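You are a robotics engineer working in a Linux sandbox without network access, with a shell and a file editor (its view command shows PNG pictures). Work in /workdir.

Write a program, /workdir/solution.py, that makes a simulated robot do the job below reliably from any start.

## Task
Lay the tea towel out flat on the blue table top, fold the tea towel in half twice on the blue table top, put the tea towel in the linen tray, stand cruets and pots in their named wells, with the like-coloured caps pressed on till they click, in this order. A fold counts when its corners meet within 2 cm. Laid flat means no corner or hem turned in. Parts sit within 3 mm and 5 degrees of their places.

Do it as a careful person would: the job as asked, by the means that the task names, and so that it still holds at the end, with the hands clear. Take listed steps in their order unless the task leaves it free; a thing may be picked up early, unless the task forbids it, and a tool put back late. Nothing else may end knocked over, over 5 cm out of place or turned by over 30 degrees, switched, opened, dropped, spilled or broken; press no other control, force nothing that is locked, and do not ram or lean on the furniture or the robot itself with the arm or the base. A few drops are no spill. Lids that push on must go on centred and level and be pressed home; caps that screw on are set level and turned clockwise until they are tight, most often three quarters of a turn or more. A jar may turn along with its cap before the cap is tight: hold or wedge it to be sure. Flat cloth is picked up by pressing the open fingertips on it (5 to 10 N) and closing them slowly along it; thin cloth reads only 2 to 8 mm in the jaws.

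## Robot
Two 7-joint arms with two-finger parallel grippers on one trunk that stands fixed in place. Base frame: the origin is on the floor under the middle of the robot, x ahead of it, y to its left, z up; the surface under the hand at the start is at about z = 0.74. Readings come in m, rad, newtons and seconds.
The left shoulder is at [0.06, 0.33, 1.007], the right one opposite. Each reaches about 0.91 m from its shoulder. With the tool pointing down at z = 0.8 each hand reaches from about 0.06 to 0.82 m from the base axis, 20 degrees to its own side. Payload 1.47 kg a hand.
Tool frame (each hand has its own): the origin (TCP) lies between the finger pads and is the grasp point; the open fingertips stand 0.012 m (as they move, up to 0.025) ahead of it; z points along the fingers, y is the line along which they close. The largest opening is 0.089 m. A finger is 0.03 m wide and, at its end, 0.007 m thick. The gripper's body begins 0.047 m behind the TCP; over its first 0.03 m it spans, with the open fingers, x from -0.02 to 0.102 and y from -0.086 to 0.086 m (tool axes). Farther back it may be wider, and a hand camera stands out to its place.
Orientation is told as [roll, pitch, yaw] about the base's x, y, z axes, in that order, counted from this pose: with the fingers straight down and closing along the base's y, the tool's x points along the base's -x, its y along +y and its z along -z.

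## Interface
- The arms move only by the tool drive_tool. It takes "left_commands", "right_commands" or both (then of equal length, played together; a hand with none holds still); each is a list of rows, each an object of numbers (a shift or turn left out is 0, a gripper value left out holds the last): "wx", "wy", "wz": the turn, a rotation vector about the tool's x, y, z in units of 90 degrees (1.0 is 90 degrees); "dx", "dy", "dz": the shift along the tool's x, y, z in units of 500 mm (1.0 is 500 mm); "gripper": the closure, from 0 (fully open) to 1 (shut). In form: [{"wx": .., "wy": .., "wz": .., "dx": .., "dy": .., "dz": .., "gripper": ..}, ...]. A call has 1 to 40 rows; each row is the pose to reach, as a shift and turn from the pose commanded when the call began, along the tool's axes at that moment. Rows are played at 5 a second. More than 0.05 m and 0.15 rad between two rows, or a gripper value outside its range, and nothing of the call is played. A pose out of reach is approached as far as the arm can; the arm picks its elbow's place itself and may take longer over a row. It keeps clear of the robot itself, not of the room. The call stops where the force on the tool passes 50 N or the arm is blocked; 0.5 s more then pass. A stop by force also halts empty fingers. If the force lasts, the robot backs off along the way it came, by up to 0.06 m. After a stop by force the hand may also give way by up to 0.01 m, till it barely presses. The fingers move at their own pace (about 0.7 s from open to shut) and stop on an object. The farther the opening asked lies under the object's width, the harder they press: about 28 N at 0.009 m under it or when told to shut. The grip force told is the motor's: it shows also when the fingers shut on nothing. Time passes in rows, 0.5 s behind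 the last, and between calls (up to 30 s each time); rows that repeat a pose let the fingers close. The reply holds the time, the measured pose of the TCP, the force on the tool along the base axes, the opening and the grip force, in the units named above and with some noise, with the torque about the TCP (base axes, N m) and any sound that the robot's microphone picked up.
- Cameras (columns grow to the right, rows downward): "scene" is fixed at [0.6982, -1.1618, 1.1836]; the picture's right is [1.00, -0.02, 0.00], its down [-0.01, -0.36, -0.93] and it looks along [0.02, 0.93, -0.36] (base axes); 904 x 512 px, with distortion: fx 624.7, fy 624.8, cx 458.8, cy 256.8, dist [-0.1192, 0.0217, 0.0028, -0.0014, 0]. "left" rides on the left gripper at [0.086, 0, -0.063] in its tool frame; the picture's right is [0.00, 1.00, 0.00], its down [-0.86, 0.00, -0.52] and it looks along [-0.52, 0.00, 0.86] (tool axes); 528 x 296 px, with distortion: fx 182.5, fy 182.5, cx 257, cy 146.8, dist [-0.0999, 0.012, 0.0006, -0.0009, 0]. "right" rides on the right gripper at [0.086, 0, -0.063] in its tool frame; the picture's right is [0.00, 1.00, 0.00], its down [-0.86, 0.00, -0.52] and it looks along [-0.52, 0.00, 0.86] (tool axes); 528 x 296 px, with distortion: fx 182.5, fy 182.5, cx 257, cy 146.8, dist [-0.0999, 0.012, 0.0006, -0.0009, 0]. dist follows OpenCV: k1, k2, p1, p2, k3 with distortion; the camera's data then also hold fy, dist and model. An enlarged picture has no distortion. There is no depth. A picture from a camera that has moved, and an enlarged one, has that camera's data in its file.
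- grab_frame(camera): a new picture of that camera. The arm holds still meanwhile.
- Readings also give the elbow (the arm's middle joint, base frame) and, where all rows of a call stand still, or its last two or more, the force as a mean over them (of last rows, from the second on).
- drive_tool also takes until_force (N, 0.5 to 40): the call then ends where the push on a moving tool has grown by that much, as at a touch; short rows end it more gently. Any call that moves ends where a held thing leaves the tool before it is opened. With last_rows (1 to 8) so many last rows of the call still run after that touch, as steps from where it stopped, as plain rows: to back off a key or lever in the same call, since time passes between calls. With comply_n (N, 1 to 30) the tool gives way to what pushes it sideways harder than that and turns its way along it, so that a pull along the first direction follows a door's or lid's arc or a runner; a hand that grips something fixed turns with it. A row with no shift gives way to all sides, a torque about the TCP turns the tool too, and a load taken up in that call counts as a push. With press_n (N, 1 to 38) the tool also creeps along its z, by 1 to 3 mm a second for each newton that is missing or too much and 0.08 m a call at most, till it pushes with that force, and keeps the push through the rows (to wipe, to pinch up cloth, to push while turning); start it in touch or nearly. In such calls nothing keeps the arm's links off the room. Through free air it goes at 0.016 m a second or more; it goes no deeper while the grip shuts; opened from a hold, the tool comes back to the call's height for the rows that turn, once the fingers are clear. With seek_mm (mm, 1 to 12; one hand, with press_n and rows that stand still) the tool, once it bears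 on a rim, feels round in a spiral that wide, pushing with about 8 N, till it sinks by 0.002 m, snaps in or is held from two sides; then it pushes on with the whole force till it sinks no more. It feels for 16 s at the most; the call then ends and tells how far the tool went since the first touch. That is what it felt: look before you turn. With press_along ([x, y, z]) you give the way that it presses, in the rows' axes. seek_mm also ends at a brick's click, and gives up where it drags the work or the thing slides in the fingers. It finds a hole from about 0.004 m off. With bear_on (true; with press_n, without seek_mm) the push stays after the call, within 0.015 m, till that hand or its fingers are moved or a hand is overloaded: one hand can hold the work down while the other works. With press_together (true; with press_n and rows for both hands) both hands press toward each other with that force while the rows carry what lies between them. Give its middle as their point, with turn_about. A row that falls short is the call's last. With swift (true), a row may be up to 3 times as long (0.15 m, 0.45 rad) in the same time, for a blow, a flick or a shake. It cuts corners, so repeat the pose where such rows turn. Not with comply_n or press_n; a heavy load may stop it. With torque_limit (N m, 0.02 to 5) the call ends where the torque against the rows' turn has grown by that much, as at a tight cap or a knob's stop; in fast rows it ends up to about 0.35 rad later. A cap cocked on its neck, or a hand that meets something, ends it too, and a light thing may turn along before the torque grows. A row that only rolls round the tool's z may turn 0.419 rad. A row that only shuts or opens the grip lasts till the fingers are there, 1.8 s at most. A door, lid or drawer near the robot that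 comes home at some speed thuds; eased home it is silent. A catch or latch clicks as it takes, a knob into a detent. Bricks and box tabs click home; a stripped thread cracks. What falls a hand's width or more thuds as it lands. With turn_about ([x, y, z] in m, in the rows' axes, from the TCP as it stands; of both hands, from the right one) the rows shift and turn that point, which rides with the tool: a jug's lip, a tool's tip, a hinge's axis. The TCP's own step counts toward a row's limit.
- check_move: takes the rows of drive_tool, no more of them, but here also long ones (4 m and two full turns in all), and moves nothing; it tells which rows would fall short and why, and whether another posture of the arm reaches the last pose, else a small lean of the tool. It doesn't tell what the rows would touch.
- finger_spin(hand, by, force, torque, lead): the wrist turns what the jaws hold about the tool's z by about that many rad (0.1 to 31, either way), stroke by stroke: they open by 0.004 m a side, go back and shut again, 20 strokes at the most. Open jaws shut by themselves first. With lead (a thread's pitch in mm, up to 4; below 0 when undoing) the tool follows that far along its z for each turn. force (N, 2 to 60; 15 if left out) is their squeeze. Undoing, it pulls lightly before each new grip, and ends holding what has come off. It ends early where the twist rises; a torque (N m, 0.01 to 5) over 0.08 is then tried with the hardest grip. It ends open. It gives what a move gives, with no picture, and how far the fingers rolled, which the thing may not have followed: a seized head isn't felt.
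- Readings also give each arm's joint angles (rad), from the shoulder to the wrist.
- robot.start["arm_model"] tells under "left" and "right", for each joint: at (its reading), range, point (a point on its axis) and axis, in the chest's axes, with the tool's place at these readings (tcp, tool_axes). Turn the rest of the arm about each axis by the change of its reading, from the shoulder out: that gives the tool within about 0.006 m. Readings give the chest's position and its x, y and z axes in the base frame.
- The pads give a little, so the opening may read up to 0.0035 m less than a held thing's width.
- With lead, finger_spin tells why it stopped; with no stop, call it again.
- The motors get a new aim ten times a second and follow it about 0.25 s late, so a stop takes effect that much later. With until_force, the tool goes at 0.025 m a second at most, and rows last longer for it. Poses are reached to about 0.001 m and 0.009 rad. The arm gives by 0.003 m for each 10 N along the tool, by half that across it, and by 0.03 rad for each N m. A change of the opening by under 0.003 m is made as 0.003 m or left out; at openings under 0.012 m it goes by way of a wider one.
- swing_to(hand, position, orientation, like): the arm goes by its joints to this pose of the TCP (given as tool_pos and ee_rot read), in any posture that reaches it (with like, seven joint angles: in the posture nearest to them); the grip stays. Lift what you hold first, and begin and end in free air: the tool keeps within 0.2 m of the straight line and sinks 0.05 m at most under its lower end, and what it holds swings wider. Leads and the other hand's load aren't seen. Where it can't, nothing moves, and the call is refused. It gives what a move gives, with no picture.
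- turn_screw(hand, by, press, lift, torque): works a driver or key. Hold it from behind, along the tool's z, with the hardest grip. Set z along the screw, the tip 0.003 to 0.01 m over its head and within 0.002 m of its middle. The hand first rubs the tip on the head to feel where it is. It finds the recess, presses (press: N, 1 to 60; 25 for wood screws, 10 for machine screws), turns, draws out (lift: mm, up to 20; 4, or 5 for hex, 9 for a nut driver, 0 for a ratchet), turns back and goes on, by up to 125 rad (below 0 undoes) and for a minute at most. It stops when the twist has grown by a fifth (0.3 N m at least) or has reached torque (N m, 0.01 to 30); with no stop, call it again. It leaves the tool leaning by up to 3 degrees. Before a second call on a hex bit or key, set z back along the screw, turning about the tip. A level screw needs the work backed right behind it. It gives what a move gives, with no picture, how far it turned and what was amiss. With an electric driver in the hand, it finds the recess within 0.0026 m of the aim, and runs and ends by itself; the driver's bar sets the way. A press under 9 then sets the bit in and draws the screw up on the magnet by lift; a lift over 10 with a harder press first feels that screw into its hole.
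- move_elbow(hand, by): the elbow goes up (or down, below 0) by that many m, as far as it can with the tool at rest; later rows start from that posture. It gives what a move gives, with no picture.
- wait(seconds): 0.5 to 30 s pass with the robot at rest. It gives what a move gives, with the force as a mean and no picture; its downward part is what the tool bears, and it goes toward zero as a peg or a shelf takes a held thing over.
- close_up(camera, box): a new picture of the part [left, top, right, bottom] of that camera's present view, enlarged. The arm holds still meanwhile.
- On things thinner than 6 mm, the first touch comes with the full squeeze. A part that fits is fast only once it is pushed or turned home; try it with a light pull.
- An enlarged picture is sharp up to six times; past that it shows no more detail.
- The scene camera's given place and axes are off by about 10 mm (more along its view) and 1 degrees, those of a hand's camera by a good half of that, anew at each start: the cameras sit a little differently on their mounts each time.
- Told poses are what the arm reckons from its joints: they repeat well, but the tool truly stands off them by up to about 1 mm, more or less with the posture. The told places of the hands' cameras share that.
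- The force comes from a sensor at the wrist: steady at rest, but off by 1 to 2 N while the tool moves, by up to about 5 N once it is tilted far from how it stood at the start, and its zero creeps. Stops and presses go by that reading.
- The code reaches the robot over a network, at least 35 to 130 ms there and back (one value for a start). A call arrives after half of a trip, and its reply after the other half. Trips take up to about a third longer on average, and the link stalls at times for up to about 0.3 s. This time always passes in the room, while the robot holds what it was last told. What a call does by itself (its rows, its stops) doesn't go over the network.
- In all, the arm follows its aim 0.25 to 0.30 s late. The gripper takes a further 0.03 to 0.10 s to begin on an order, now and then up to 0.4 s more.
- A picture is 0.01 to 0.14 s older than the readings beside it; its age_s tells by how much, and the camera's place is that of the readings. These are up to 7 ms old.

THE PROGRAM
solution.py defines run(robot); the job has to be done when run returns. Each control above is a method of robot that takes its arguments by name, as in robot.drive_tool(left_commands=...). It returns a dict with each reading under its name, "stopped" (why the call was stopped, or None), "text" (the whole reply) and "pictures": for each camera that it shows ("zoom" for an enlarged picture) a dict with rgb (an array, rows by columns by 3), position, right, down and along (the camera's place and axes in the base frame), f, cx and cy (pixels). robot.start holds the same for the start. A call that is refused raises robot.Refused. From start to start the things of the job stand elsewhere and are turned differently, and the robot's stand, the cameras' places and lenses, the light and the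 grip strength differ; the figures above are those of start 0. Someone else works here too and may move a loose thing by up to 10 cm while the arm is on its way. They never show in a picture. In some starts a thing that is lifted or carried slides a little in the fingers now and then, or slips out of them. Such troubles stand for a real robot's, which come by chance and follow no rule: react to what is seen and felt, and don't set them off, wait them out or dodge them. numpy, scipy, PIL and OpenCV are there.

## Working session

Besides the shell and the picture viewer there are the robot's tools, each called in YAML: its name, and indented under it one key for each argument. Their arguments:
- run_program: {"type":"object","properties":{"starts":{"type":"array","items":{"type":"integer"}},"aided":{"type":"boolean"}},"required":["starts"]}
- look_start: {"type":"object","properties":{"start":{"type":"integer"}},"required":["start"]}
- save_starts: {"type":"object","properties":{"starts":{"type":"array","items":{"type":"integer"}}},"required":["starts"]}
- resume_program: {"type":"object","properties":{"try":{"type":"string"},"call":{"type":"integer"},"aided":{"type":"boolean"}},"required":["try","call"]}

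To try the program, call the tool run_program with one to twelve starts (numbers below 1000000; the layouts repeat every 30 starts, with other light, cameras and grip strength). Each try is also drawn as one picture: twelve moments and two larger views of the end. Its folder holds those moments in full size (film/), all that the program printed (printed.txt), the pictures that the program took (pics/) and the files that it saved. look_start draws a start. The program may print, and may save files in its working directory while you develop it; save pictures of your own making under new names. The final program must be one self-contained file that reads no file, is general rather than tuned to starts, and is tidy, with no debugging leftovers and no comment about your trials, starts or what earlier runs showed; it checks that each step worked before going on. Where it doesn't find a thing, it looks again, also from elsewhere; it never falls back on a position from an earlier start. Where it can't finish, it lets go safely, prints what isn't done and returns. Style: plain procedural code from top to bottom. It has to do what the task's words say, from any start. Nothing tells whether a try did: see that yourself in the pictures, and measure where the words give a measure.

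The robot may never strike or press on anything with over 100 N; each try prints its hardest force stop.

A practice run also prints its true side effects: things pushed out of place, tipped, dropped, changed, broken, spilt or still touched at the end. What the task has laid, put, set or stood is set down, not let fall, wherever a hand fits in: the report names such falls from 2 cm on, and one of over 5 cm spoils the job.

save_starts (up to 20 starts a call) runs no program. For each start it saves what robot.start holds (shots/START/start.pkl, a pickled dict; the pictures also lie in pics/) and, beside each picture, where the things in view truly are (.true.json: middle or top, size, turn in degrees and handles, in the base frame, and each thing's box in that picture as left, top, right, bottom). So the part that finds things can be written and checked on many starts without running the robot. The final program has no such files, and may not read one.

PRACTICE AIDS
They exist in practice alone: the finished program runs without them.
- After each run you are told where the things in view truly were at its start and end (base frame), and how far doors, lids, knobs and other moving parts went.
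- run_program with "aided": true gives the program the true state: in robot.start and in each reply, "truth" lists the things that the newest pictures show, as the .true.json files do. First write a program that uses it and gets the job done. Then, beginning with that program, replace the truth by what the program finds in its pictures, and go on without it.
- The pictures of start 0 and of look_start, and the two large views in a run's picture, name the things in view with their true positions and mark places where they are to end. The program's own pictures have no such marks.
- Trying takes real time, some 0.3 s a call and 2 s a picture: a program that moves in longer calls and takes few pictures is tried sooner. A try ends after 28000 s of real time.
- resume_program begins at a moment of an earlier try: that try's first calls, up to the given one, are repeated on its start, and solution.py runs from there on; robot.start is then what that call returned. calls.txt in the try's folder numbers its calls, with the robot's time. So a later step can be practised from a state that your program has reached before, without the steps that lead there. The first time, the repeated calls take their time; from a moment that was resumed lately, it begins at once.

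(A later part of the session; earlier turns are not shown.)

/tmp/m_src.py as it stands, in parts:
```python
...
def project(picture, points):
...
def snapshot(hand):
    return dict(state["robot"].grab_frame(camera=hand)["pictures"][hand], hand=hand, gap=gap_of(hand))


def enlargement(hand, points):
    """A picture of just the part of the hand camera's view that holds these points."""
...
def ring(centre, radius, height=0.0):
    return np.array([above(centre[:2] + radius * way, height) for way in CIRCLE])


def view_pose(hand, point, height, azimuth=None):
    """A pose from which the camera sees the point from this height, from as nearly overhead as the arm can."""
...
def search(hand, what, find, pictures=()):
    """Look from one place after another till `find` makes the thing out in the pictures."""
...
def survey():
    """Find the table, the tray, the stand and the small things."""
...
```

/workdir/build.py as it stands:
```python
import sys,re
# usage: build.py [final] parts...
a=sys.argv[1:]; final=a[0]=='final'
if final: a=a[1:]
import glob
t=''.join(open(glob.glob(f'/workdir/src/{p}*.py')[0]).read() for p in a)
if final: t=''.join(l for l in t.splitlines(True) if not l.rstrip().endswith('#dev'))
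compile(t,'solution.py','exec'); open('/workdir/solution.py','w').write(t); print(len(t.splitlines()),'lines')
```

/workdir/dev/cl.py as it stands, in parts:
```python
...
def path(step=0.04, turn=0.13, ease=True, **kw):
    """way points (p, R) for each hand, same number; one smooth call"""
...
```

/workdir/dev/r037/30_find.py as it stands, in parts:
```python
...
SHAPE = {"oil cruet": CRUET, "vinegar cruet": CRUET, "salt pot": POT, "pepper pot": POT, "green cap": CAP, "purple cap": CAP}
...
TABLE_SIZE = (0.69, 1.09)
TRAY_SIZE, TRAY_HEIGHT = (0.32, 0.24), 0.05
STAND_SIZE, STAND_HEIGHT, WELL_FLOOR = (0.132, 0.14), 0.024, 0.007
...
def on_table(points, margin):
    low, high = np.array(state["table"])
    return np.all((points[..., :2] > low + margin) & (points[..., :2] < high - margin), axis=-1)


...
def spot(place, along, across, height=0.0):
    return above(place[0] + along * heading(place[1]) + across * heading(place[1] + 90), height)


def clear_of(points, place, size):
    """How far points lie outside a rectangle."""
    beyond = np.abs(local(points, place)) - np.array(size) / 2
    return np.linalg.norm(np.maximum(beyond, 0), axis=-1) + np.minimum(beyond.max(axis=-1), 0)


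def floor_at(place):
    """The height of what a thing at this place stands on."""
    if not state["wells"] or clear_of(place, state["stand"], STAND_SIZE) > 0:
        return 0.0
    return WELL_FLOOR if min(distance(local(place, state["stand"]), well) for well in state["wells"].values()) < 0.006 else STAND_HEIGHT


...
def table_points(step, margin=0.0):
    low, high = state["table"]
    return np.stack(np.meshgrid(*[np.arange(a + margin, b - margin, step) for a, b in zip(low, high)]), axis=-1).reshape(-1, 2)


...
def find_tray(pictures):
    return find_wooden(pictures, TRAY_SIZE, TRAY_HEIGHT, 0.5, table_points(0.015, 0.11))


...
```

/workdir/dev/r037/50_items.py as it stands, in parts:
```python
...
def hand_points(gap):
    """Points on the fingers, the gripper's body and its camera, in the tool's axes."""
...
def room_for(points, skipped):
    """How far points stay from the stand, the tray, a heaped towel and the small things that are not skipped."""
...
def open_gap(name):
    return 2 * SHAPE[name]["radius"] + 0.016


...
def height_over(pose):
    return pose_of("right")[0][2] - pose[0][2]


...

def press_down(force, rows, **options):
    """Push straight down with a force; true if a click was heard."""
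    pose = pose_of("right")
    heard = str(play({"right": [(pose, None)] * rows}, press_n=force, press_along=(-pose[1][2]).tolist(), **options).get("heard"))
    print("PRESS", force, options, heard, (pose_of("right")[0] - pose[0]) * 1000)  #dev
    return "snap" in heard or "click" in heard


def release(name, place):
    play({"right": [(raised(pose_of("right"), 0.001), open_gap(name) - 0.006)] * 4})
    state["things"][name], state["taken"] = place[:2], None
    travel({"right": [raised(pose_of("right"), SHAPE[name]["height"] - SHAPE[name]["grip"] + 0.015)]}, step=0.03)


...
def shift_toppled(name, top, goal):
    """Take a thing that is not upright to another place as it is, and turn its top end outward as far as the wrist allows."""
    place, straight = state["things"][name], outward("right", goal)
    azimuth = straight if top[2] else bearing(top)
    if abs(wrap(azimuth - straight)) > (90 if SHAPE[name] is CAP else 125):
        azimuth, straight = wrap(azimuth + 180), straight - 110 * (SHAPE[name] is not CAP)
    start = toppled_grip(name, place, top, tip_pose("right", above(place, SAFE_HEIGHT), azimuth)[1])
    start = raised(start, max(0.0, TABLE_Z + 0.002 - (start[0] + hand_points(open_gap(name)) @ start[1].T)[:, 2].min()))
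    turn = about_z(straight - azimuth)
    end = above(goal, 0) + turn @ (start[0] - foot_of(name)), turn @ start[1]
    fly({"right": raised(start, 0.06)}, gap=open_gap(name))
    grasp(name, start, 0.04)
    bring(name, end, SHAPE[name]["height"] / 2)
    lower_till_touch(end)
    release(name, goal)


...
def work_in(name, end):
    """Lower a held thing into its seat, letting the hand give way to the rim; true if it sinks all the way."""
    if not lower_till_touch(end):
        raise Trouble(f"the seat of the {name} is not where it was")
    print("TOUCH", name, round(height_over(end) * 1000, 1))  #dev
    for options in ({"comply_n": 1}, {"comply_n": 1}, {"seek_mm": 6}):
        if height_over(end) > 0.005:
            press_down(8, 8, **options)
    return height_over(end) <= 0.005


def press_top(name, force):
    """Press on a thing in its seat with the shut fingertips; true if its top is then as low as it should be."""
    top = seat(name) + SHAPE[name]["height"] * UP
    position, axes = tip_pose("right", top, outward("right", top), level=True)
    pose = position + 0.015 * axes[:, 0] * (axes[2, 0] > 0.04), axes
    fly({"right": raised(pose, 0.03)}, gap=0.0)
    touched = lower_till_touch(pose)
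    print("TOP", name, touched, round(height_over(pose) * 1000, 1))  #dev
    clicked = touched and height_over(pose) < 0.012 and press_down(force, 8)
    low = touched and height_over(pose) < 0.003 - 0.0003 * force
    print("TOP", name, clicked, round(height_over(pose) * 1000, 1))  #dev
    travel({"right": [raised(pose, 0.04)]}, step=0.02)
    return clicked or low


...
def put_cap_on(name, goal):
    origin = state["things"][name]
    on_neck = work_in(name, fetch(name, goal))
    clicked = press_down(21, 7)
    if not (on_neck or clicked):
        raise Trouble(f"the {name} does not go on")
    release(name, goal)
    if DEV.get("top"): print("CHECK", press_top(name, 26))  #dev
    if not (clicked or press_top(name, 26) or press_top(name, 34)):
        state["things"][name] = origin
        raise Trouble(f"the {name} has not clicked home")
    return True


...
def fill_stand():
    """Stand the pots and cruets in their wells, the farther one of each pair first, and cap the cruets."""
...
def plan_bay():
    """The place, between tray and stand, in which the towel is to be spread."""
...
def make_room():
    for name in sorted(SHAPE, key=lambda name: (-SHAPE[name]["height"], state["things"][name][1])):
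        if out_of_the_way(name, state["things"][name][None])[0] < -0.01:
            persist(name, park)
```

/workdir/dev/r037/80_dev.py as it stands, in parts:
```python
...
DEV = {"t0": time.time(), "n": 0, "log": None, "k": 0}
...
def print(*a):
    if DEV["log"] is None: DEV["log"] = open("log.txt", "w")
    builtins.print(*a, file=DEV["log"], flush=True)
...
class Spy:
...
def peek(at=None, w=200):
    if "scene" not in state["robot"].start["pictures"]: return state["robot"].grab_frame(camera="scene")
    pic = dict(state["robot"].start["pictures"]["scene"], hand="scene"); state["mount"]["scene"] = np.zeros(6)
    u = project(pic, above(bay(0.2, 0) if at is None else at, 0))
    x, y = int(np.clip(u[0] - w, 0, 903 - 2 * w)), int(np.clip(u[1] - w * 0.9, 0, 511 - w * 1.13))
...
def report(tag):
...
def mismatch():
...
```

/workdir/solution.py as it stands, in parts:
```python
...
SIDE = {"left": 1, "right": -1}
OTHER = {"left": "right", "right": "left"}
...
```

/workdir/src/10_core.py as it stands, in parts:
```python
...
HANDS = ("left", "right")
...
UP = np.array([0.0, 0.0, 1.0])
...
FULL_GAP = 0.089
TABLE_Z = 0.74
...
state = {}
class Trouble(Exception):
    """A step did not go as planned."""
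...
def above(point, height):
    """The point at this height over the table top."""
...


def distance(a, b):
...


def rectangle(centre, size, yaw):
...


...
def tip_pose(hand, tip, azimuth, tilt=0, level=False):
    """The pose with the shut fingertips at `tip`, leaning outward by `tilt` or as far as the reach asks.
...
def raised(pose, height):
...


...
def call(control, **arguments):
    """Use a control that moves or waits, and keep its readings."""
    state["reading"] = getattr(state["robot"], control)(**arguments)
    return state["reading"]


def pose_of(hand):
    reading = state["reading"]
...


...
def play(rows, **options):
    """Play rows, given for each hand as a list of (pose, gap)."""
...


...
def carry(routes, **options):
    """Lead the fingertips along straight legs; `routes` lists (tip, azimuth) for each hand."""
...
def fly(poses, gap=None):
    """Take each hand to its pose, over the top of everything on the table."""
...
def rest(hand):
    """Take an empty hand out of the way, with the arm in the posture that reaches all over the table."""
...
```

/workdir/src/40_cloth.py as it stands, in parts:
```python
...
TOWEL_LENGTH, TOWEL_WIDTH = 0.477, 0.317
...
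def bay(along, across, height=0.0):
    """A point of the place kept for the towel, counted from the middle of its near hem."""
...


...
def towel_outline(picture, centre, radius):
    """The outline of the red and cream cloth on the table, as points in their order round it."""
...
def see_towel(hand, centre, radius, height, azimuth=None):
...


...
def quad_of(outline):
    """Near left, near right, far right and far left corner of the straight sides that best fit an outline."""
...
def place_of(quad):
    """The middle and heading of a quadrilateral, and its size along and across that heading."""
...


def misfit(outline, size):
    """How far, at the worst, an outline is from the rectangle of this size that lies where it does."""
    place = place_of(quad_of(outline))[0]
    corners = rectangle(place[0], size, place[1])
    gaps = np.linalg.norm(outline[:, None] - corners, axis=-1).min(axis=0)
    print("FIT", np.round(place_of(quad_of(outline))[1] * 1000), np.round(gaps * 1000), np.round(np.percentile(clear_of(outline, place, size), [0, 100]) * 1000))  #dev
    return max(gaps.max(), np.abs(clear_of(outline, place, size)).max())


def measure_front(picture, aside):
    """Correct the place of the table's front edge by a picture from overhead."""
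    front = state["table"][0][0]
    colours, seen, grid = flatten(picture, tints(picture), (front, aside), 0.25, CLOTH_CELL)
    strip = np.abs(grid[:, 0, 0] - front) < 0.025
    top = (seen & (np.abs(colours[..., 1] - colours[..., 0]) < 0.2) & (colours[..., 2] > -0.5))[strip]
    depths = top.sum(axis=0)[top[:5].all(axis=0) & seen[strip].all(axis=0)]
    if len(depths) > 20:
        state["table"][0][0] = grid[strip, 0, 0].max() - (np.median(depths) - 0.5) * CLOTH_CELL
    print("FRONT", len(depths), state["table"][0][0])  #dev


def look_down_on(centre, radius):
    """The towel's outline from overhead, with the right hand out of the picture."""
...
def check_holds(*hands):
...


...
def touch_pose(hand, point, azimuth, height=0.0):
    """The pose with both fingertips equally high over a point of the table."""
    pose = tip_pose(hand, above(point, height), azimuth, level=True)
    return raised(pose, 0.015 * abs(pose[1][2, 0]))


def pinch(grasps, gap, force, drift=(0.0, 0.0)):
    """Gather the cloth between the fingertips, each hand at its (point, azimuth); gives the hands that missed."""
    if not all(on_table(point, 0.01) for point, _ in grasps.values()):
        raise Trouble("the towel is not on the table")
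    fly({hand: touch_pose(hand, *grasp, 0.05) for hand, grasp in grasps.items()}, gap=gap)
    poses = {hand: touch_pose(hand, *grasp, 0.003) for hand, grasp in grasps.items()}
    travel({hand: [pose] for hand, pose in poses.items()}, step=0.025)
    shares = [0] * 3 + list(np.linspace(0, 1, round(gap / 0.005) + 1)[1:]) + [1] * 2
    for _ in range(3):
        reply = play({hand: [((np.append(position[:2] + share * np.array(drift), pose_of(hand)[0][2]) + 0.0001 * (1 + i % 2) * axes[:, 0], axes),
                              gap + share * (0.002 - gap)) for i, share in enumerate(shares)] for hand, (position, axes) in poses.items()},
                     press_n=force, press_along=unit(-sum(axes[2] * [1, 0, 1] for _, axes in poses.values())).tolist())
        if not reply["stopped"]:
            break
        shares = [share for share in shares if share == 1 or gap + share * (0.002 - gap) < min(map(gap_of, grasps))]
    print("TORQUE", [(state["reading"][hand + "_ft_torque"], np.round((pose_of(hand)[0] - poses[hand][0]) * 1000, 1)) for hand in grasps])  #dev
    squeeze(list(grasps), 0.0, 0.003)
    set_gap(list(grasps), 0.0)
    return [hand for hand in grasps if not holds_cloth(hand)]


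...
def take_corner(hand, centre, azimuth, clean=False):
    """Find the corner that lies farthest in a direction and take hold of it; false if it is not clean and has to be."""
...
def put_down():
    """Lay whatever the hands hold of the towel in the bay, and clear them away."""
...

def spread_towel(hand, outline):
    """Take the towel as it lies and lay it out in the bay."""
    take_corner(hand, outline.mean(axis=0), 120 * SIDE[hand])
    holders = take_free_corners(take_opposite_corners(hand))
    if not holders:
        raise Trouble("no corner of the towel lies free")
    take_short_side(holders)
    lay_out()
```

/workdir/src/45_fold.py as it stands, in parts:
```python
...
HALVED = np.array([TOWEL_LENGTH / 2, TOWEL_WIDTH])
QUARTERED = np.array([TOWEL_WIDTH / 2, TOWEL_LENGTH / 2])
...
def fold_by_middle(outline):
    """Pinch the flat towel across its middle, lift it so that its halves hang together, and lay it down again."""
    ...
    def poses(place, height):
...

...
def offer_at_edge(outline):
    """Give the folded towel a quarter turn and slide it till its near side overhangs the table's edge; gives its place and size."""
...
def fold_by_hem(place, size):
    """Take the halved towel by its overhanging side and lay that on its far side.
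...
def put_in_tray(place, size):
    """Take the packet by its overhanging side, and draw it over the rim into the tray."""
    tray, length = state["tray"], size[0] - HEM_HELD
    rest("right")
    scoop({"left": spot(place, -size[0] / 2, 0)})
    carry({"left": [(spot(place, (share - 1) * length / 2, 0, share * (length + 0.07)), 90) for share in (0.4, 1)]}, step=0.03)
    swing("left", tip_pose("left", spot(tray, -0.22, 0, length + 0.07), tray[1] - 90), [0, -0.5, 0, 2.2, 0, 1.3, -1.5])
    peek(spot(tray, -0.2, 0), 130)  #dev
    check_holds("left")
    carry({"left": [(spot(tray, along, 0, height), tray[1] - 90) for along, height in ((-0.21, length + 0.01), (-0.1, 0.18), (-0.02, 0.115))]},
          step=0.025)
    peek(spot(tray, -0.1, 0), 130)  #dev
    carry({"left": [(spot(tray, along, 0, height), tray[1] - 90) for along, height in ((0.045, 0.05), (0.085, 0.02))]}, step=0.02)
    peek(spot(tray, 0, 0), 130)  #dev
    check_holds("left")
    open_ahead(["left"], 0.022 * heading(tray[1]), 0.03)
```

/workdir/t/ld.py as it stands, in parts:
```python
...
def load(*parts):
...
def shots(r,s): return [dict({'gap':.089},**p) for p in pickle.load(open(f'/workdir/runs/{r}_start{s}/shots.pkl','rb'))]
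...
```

```bash
cd /workdir && python3 - <<'E'
import re
def sub(p,a,b,n=1):
    t=open(p).read(); assert t.count(a)>=1,(p,a); open(p,'w').write(t.replace(a,b))
# core: refusals become troubles
sub('src/10_core.py','''    state["reading"] = getattr(state["robot"], control)(**arguments)
    return state["reading"]''','''    try:
        state["reading"] = getattr(state["robot"], control)(**arguments)
    except state["robot"].Refused as refusal:
        raise Trouble(f"{control} was refused ({refusal})") from None
    return state["reading"]''')
# floor in the tray
sub('src/30_find.py','TRAY_SIZE, TRAY_HEIGHT = (0.32, 0.24), 0.05','TRAY_SIZE, TRAY_HEIGHT, TRAY_FLOOR = (0.32, 0.24), 0.05, 0.005')
sub('src/30_find.py','''    if not state["wells"] or clear_of(place, state["stand"], STAND_SIZE) > 0:''','''    if clear_of(place, state["tray"], TRAY_SIZE) < 0:
        return TRAY_FLOOR
    if not state["wells"] or clear_of(place, state["stand"], STAND_SIZE) > 0:''')
sub('src/40_cloth.py','''    """The pose with both fingertips equally high over a point of the table."""
    pose = tip_pose(hand, above(point, height), azimuth, level=True)''','''    """The pose with both fingertips equally high over a point of the table or the tray."""
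    pose = tip_pose(hand, above(point, floor_at(point) + height), azimuth, level=True)''')
sub('src/40_cloth.py','def pinch(grasps, gap, force, drift=(0.0, 0.0)):','def pinch(grasps, gap, force):')
sub('src/40_cloth.py','''        reply = play({hand: [((np.append(position[:2] + share * np.array(drift), pose_of(hand)[0][2]) + 0.0001 * (1 + i % 2) * axes[:, 0], axes),
                              gap + share * (0.002 - gap)) for i, share in enumerate(shares)] for hand, (position, axes) in poses.items()},''','''        reply = play({hand: [((np.append(position[:2], pose_of(hand)[0][2]) + 0.0001 * (1 + i % 2) * axes[:, 0], axes),
                              gap + share * (0.002 - gap)) for i, share in enumerate(shares)] for hand, (position, axes) in poses.items()},''')
t=open('src/40_cloth.py').read()
a=t.index('def misfit('); b=t.index('def measure_front')
t=t[:a]+'''def confirm(outline, size, excess, slack, failure):
    """Make sure that an outline is no more than `excess` larger than a rectangle of this size, and within `slack` of it all round."""
    place, measured = place_of(quad_of(outline))
    if (measured[0] > measured[1]) != (size[0] > size[1]):
        place, measured = (place[0], place[1] + 90), measured[::-1]
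    gaps = np.linalg.norm(outline[:, None] - rectangle(place[0], size, place[1]), axis=-1).min(axis=0)
    print("FIT", np.round(measured * 1000), np.round(gaps * 1000), np.round(np.percentile(clear_of(outline, place, size), [0, 100]) * 1000)); mismatch()  #dev
    if np.any(measured > np.array(size) + excess) or max(*gaps, *np.abs(clear_of(outline, place, size))) > slack:
        raise Trouble(failure)


'''+t[b:]
t=t.replace('''def spread_towel(hand, outline):''','''def find_towel():
    """The towel's outline, wherever on the table or in the tray it lies."""
    def find(pictures):
        try:
            return towel_outline(pictures[0], np.mean(state["table"], axis=0), 0.55)
        except Trouble:
            return None

    try:
        outline = search("left", "towel", find)
    except Trouble:
        rest("left")
        outline = search("right", "towel", find)
    for hand in HANDS:
        rest(hand)
    return outline


def draw_into_bay(outline):
    """Pinch the towel well inside its outline and clear of the tray's rim, and lay it in the bay."""
    points = table_points(0.01, 0.03)
    depths = [cv2.pointPolygonTest(outline.astype(np.float32), tuple(point), True) for point in points]
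    point = points[np.argmax(np.minimum(depths, np.abs(clear_of(points, state["tray"], TRAY_SIZE)) - 0.04))]
    pinch({"left" if point[1] > -0.1 else "right": (point, 0)}, 0.05, 8)
    put_down()


def regain_towel():
    """Lay the towel down, and bring it back if it is in the tray or over an edge; gives its outline."""
    put_down()
    for _ in range(4):
        outline = find_towel()
        if on_table(outline, 0.012).all() and clear_of(outline, state["tray"], TRAY_SIZE).min() > 0:
            break
        draw_into_bay(outline)
    return outline


def spread_towel(hand, outline):''')
open('src/40_cloth.py','w').write(t)

sub('src/45_fold.py','''    peek(spot(tray, -0.2, 0), 130)  #dev
    check_holds("left")
''','''    check_holds("left")
    seen = find_tray([snapshot("left")])
    print("TRAY", tray, seen)  #dev
    if seen and distance(seen[0], tray[0]) > 0.02:
        state["tray"] = tray = seen
''')
sub('src/45_fold.py','''    peek(spot(tray, -0.1, 0), 130)  #dev
    carry({"left": [(spot(tray, along, 0, height), tray[1] - 90) for along, height in ((0.045, 0.05), (0.085, 0.02))]}, step=0.02)
    peek(spot(tray, 0, 0), 130)  #dev
''','''    carry({"left": [(spot(tray, along, 0, height), tray[1] - 90) for along, height in ((0.045, 0.05), (0.09, 0.022))]}, step=0.02)
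''')
open('src/45_fold.py','a').write('''

def confirm_in_tray():
    tray = state["tray"]
    fly({"left": view_pose("left", tray[0] - [0, 0.08], 0.4, 0)}, gap=FULL_GAP)
    picture = enlargement("left", ring(tray[0], 0.22))
    DEV["shots"].append(dict(picture, tag="tray", truth=DEV["truth"]))  #dev
    outline = towel_outline(picture, tray[0], 0.3)
    if clear_of(outline, tray, TRAY_SIZE).max() > 0:
        raise Trouble("the towel is not wholly in the tray")
    confirm(outline, QUARTERED, 0.03, 0.025, "the towel has come undone in the tray")


def put_towel_away(outline):
    """Spread the towel, fold it twice and lay it in the tray; where a step fails, begin again."""
    for attempt in range(8):
        try:
            if attempt:
                outline = regain_towel()
            print("STAGE flatten")  #dev
            spread_towel(HANDS[1 - attempt % 2], outline)
            outline = look_down_on(bay(0.24, 0), 0.33)
            confirm(outline, (TOWEL_LENGTH, TOWEL_WIDTH), 0.02, 0.026, "the towel does not lie flat")
            print("STAGE fold1")  #dev
            fold_by_middle(outline)
            outline = look_down_on(bay(0.14, 0), 0.26)
            confirm(outline, HALVED, 0.005, 0.018, "the corners of the first fold do not meet")
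            print("STAGE fold2")  #dev
            place, size = offer_at_edge(outline)
            fold_by_hem(place, size)
            outline = look_down_on(spot(place, 0.08, 0), 0.22)
            confirm(outline, QUARTERED, np.array([0.006, 0.011]), 0.016, "the corners of the second fold do not meet")
            print("STAGE tray")  #dev
            put_in_tray(*offer_at_edge(outline))
            return confirm_in_tray()
        except Trouble as trouble:
            print(f"Beginning the towel again: {trouble}.")
            peek()  #dev
            if time.time() - DEV["t0"] > DEV.get("limit", 1e9): raise Trouble("late")  #dev
    raise Trouble("the towel could not be folded and put away")


''')

# items
t=open('src/50_items.py').read()
a=t.index('def press_down('); b=t.index('def release(')
t=t[:a]+'''def press_down(force, **options):
    """Push straight down with a force and ease off again; true if a click was heard."""
    pose, heard = pose_of("right"), ""
    for push in (dict(options, press_n=force), {"press_n": 2}):
        heard += str(play({"right": [(pose_of("right"), None)] * 10}, press_along=(-pose[1][2]).tolist(), **push).get("heard"))
    print("PRESS", force, options, heard, (pose_of("right")[0] - pose[0]) * 1000)  #dev
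    return "snap" in heard or "click" in heard


'''+t[b:]
t=t.replace('press_down(8, 8, **options)','press_down(8, **options)')
t=t.replace('''    clicked = touched and height_over(pose) < 0.012 and press_down(force, 8)
    low = touched and height_over(pose) < 0.003 - 0.0003 * force
''','''    clicked = touched and height_over(pose) < 0.012 and press_down(force)
    low = touched and height_over(pose) < 0.003
''')
t=t.replace('press_down(21, 7)','press_down(22)')
t=t.replace('''    if DEV.get("top"): print("CHECK", press_top(name, 26))  #dev
    if not (clicked or press_top(name, 26) or press_top(name, 34)):''','''    if DEV.get("top"): print("CHECK", press_top(name, 34))  #dev
    if not (clicked or press_top(name, 34)):''')
t=t.replace('''    start = raised(start, max(0.0, TABLE_Z + 0.002 - (start[0] + hand_points(open_gap(name)) @ start[1].T)[:, 2].min()))
''','''    points = start[0] + hand_points(open_gap(name)) @ start[1].T
    lift = max(0.0, TABLE_Z + 0.002 - points[:, 2].min())
    shifts = [share * SHAPE[name]["height"] * top * [1, 1, 0] + lift * UP for share in (0, -0.12, 0.12, -0.24)]
    start = start[0] + max(shifts, key=lambda shift: min(room_for(points + shift, [name]), 0.003)), start[1]
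''')
open('src/50_items.py','w').write(t)

open('src/60_run.py','w').write('''

# ---------------------------------------------------------------- the job

def do_job():
    for hand in ("right", "left"):
        rest(hand)
    survey()
    plan_bay()
    outline = find_towel()
    state["heap"] = outline[::4]
    make_room()
    state["heap"] = []
    DEV["cloth"] = 1; print("STATE", repr({k: state[k] for k in ("mount", "bay", "table", "tray", "stand", "blue", "things")}).replace("\\n", ""))  #dev
    put_towel_away(outline)
    DEV["cloth"] = 0; print("STAGE items")  #dev
    state["done"].append("tea towel")
    fill_stand()


def run(robot):
    robot = dev_start(robot)  #dev
    state.update(robot=robot, reading=robot.start, mount={hand: np.zeros(6) for hand in HANDS},
                 things={}, heap=[], wells=None, done=[], taken=None)
    for step in (do_job, put_down):
        try:
            step()
        except Trouble as trouble:
            print(f"Stopped: {trouble}.")
    missing = [name for name in ("tea towel", *SHAPE) if name not in state["done"]]
    print("Not done: " + ", ".join(missing) + "." if missing else "The job is done.")
    dev_end()  #dev
''')
open('src/80_dev.py','a').write('''def dev_start(robot):
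    robot = Spy(robot); DEV["shots"] = []; DEV["top"] = DEV.get("id", 1) % 4 == 0; DEV["limit"] = 2600
    return robot
def dev_end():
    report("end"); mismatch()
    pickle.dump(DEV.get("shots"), open("shots.pkl", "wb"))
''')
E
cat > t/trayc.py <<'E'
import sys,re; sys.path.insert(0,'/workdir/t')
from ld import *
from numpy import array,float32
m=load(10,20,30,35,40,45); m.mismatch=lambda:0
st=eval([l for l in open('/workdir/runs/037_start2/log.txt') if l.startswith('STATE')][-1][6:]); m.state.update(st); m.state['wells']=None
for r in ('048','052','053','055'):
    for p in pickle.load(open(f'/workdir/runs/{r}_start2/shots.pkl','rb')):
        if p.get('tag')=='tray':
            tray=m.state['tray']; o=m.towel_outline(p,tray[0],0.3); print(r, m.clear_of(o,tray,m.TRAY_SIZE).max()*1000)
            try: m.confirm(o,m.QUARTERED,0.03,0.025,'bad')
            except m.Trouble as e: print(e)
E
python3 t/trayc.py
```

```text
052 -22.790171022866097
FIT [185. 246.] [3. 5. 5. 4.] [-5. 18.]
053 -29.85266542156813
FIT [163. 241.] [0. 4. 2. 4.] [-3.  5.]
055 -17.88883729506463
FIT [161. 242.] [1. 2. 1. 2.] [-2.  5.]
```

```bash
cd /workdir && sed -i 's/confirm(outline, QUARTERED, 0.03, 0.025,/confirm(outline, QUARTERED, 0.018, 0.02,/' src/45_fold.py && cat > t/heapc.py <<'E'
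import sys,re,glob,json,cv2; sys.path.insert(0,'/workdir/t')
from ld import *
from numpy import array,float32
m=load(10,20,30,35,40,45); ims=[]
for s in range(1,13):
    d=f'/workdir/runs/037_start{s}'
    m.state.update(eval([l for l in open(d+'/log.txt') if l.startswith('STATE')][-1][6:])); m.state['wells']=None
    f=sorted(glob.glob(d+'/pics/*_left.png'))[0]
    if f.endswith('000_left.png'): f=sorted(glob.glob(d+'/pics/*_left.png'))[1]
    j=json.load(open(f[:-4]+'.json')); rgb=cv2.imread(f)[...,::-1]
    if s==1: print(f,j)
    p={k:(np.array(v) if isinstance(v,list) else v) for k,v in j.items()}; p.update(rgb=rgb,hand='left',gap=0.089)
    p.setdefault('f',p.get('fx'))
    o=m.towel_outline(p,np.mean(m.state['table'],axis=0),0.55)
    im=np.ascontiguousarray(rgb[...,::-1]); px=m.project(p,np.c_[o,np.full(len(o),0.742)]).astype(int); im[px[:,1],px[:,0]]=(0,255,0); ims.append(im)
cv2.imwrite('v.png',np.vstack([np.hstack(ims[i:i+3]) for i in range(0,12,3)]))
E
python3 t/heapc.py
```

```text
/workdir/runs/037_start1/pics/005_left.png {'position': [0.6204, 0.24, 1.2904], 'right': [0.0009, -1.0, -0.0001], 'down': [-0.974, -0.0009, 0.2269], 'along': [-0.2269, -0.0001, -0.974], 'f': 182.5, 'cx': 257.0, 'cy': 146.8, 'fy': 182.5, 'dist': [-0.0999, 0.012, 0.0006, -0.0009, 0], 'model': 'radial', 'age_s': 0.044}
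```

View /workdir/v.png

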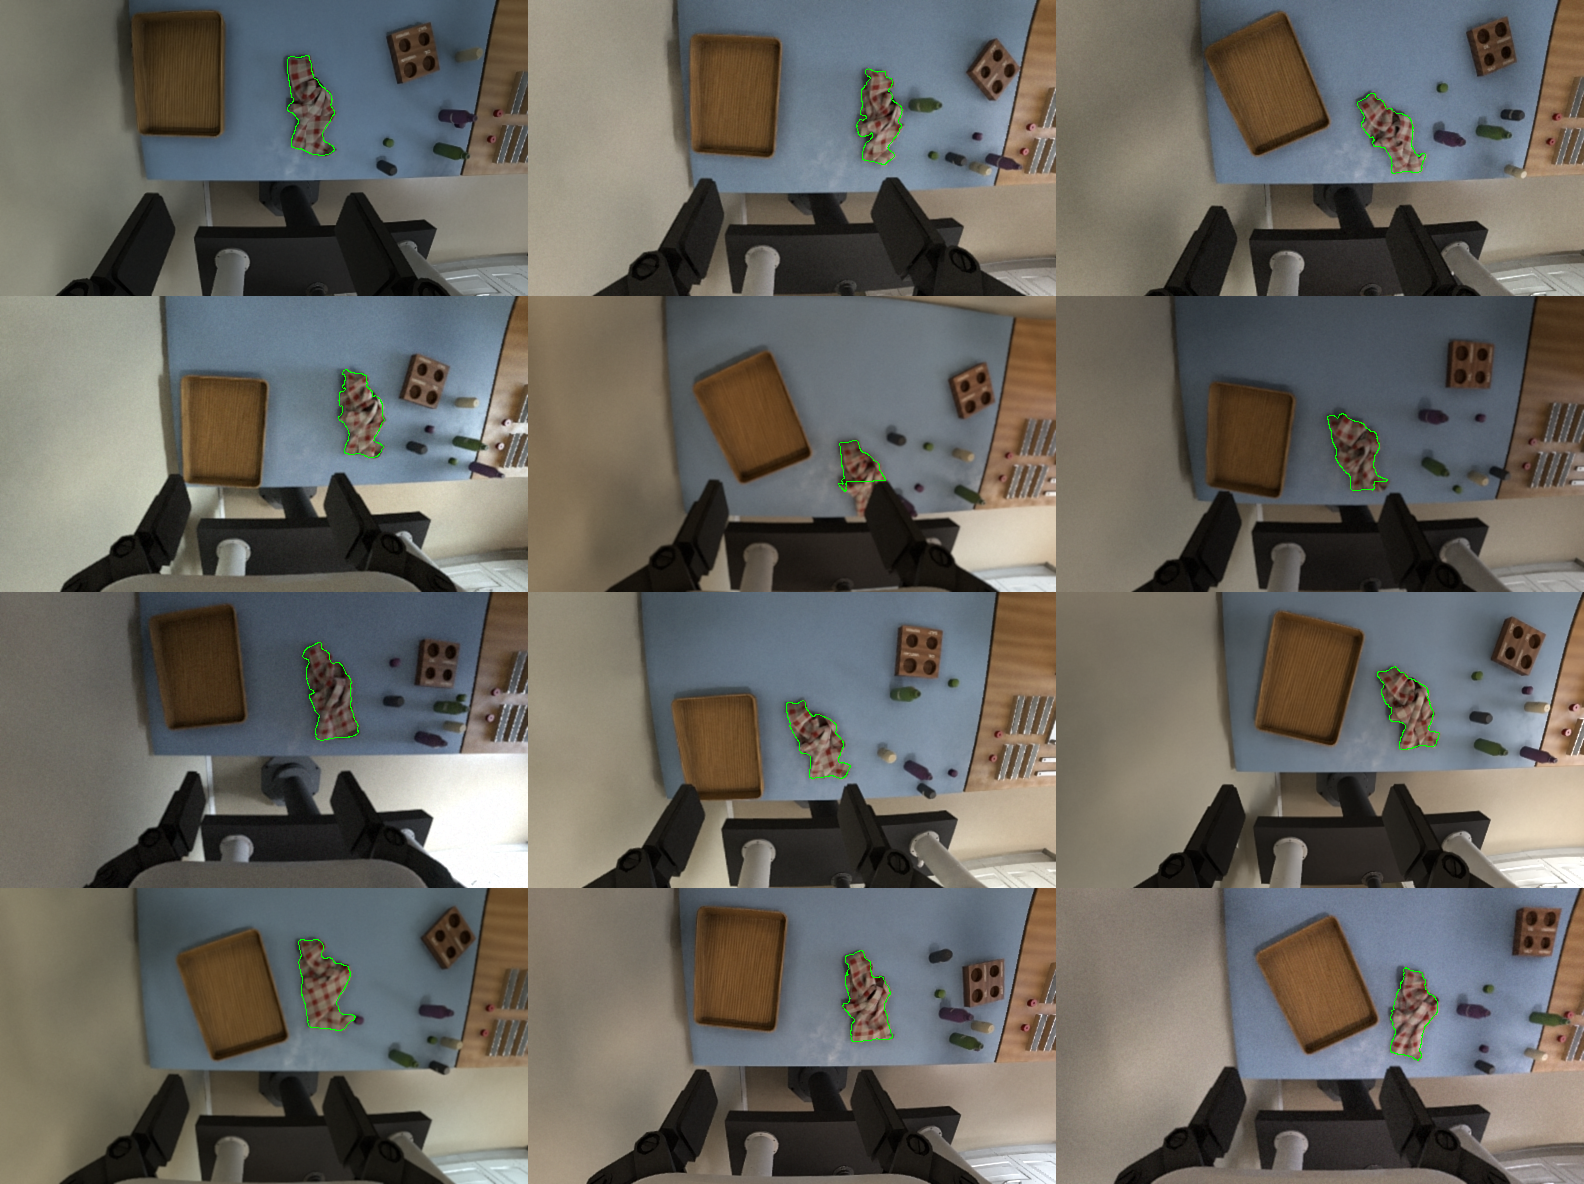

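```bash
cd /workdir && python3 - <<'E'
p='src/40_cloth.py'; t=open(p).read()
a=t.index('def find_towel('); b=t.index('def draw_into_bay')
t=t[:a]+'''def find_towel():
    """The towel's outline, wherever on the table or in the tray it lies."""
    for hand, centre in (("right", bay(0.2, 0)), ("left", state["tray"][0] - [0, 0.1]), ("right", bay(0.2, -0.25))):
        rest(OTHER[hand])
        try:
            return see_towel(hand, centre, 0.3, 0.45)
        except Trouble:
            continue
    raise Trouble("the towel is not to be seen")


'''+t[b:]
t=t.replace('''    pinch({"left" if point[1] > -0.1 else "right": (point, 0)}, 0.05, 8)
''','''    hand = "left" if point[1] > 0 else "right"
    rest(OTHER[hand])
    pinch({hand: (point, 0)}, 0.05, 8)
''')
t=t.replace('''    take_corner(hand, outline.mean(axis=0), 120 * SIDE[hand])''','''    rest(OTHER[hand])
    take_corner(hand, outline.mean(axis=0), 120 * SIDE[hand])''')
open(p,'w').write(t)
E
python3 build.py 10 20 30 35 40 45 50 60 80 && python3 - <<'E'
import ast,builtins
t=open('/workdir/solution.py').read(); tree=ast.parse(t)
import symtable
top=symtable.symtable(t,'s','exec'); defined={s.get_name() for s in top.get_symbols() if s.is_assigned() or s.is_imported() or s.is_namespace()}|set(dir(builtins))
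def walk(tb):
    for s in tb.get_symbols():
        if s.is_global() and s.is_referenced() and s.get_name() not in defined: print('undefined',s.get_name(),tb.get_name())
    for c in tb.get_children(): walk(c)
walk(top)
E
cat > undef.py <<'E'
import builtins,symtable,re
t=open('/workdir/solution.py').read()
top=symtable.symtable(t,'s','exec'); own={s.get_name() for s in top.get_symbols() if s.is_assigned() or s.is_imported() or s.is_namespace()}; defined=own|set(dir(builtins))
def walk(tb):
    for s in tb.get_symbols():
        if s.is_global() and s.is_referenced() and s.get_name() not in defined: print('undefined',s.get_name(),tb.get_name())
    for c in tb.get_children(): walk(c)
walk(top)
print('unused',[n for n in own if len(re.findall(r'\b'+n+r'\b',t))<2])
E
python3 undef.py
```

```text
1930 lines
unused []
```

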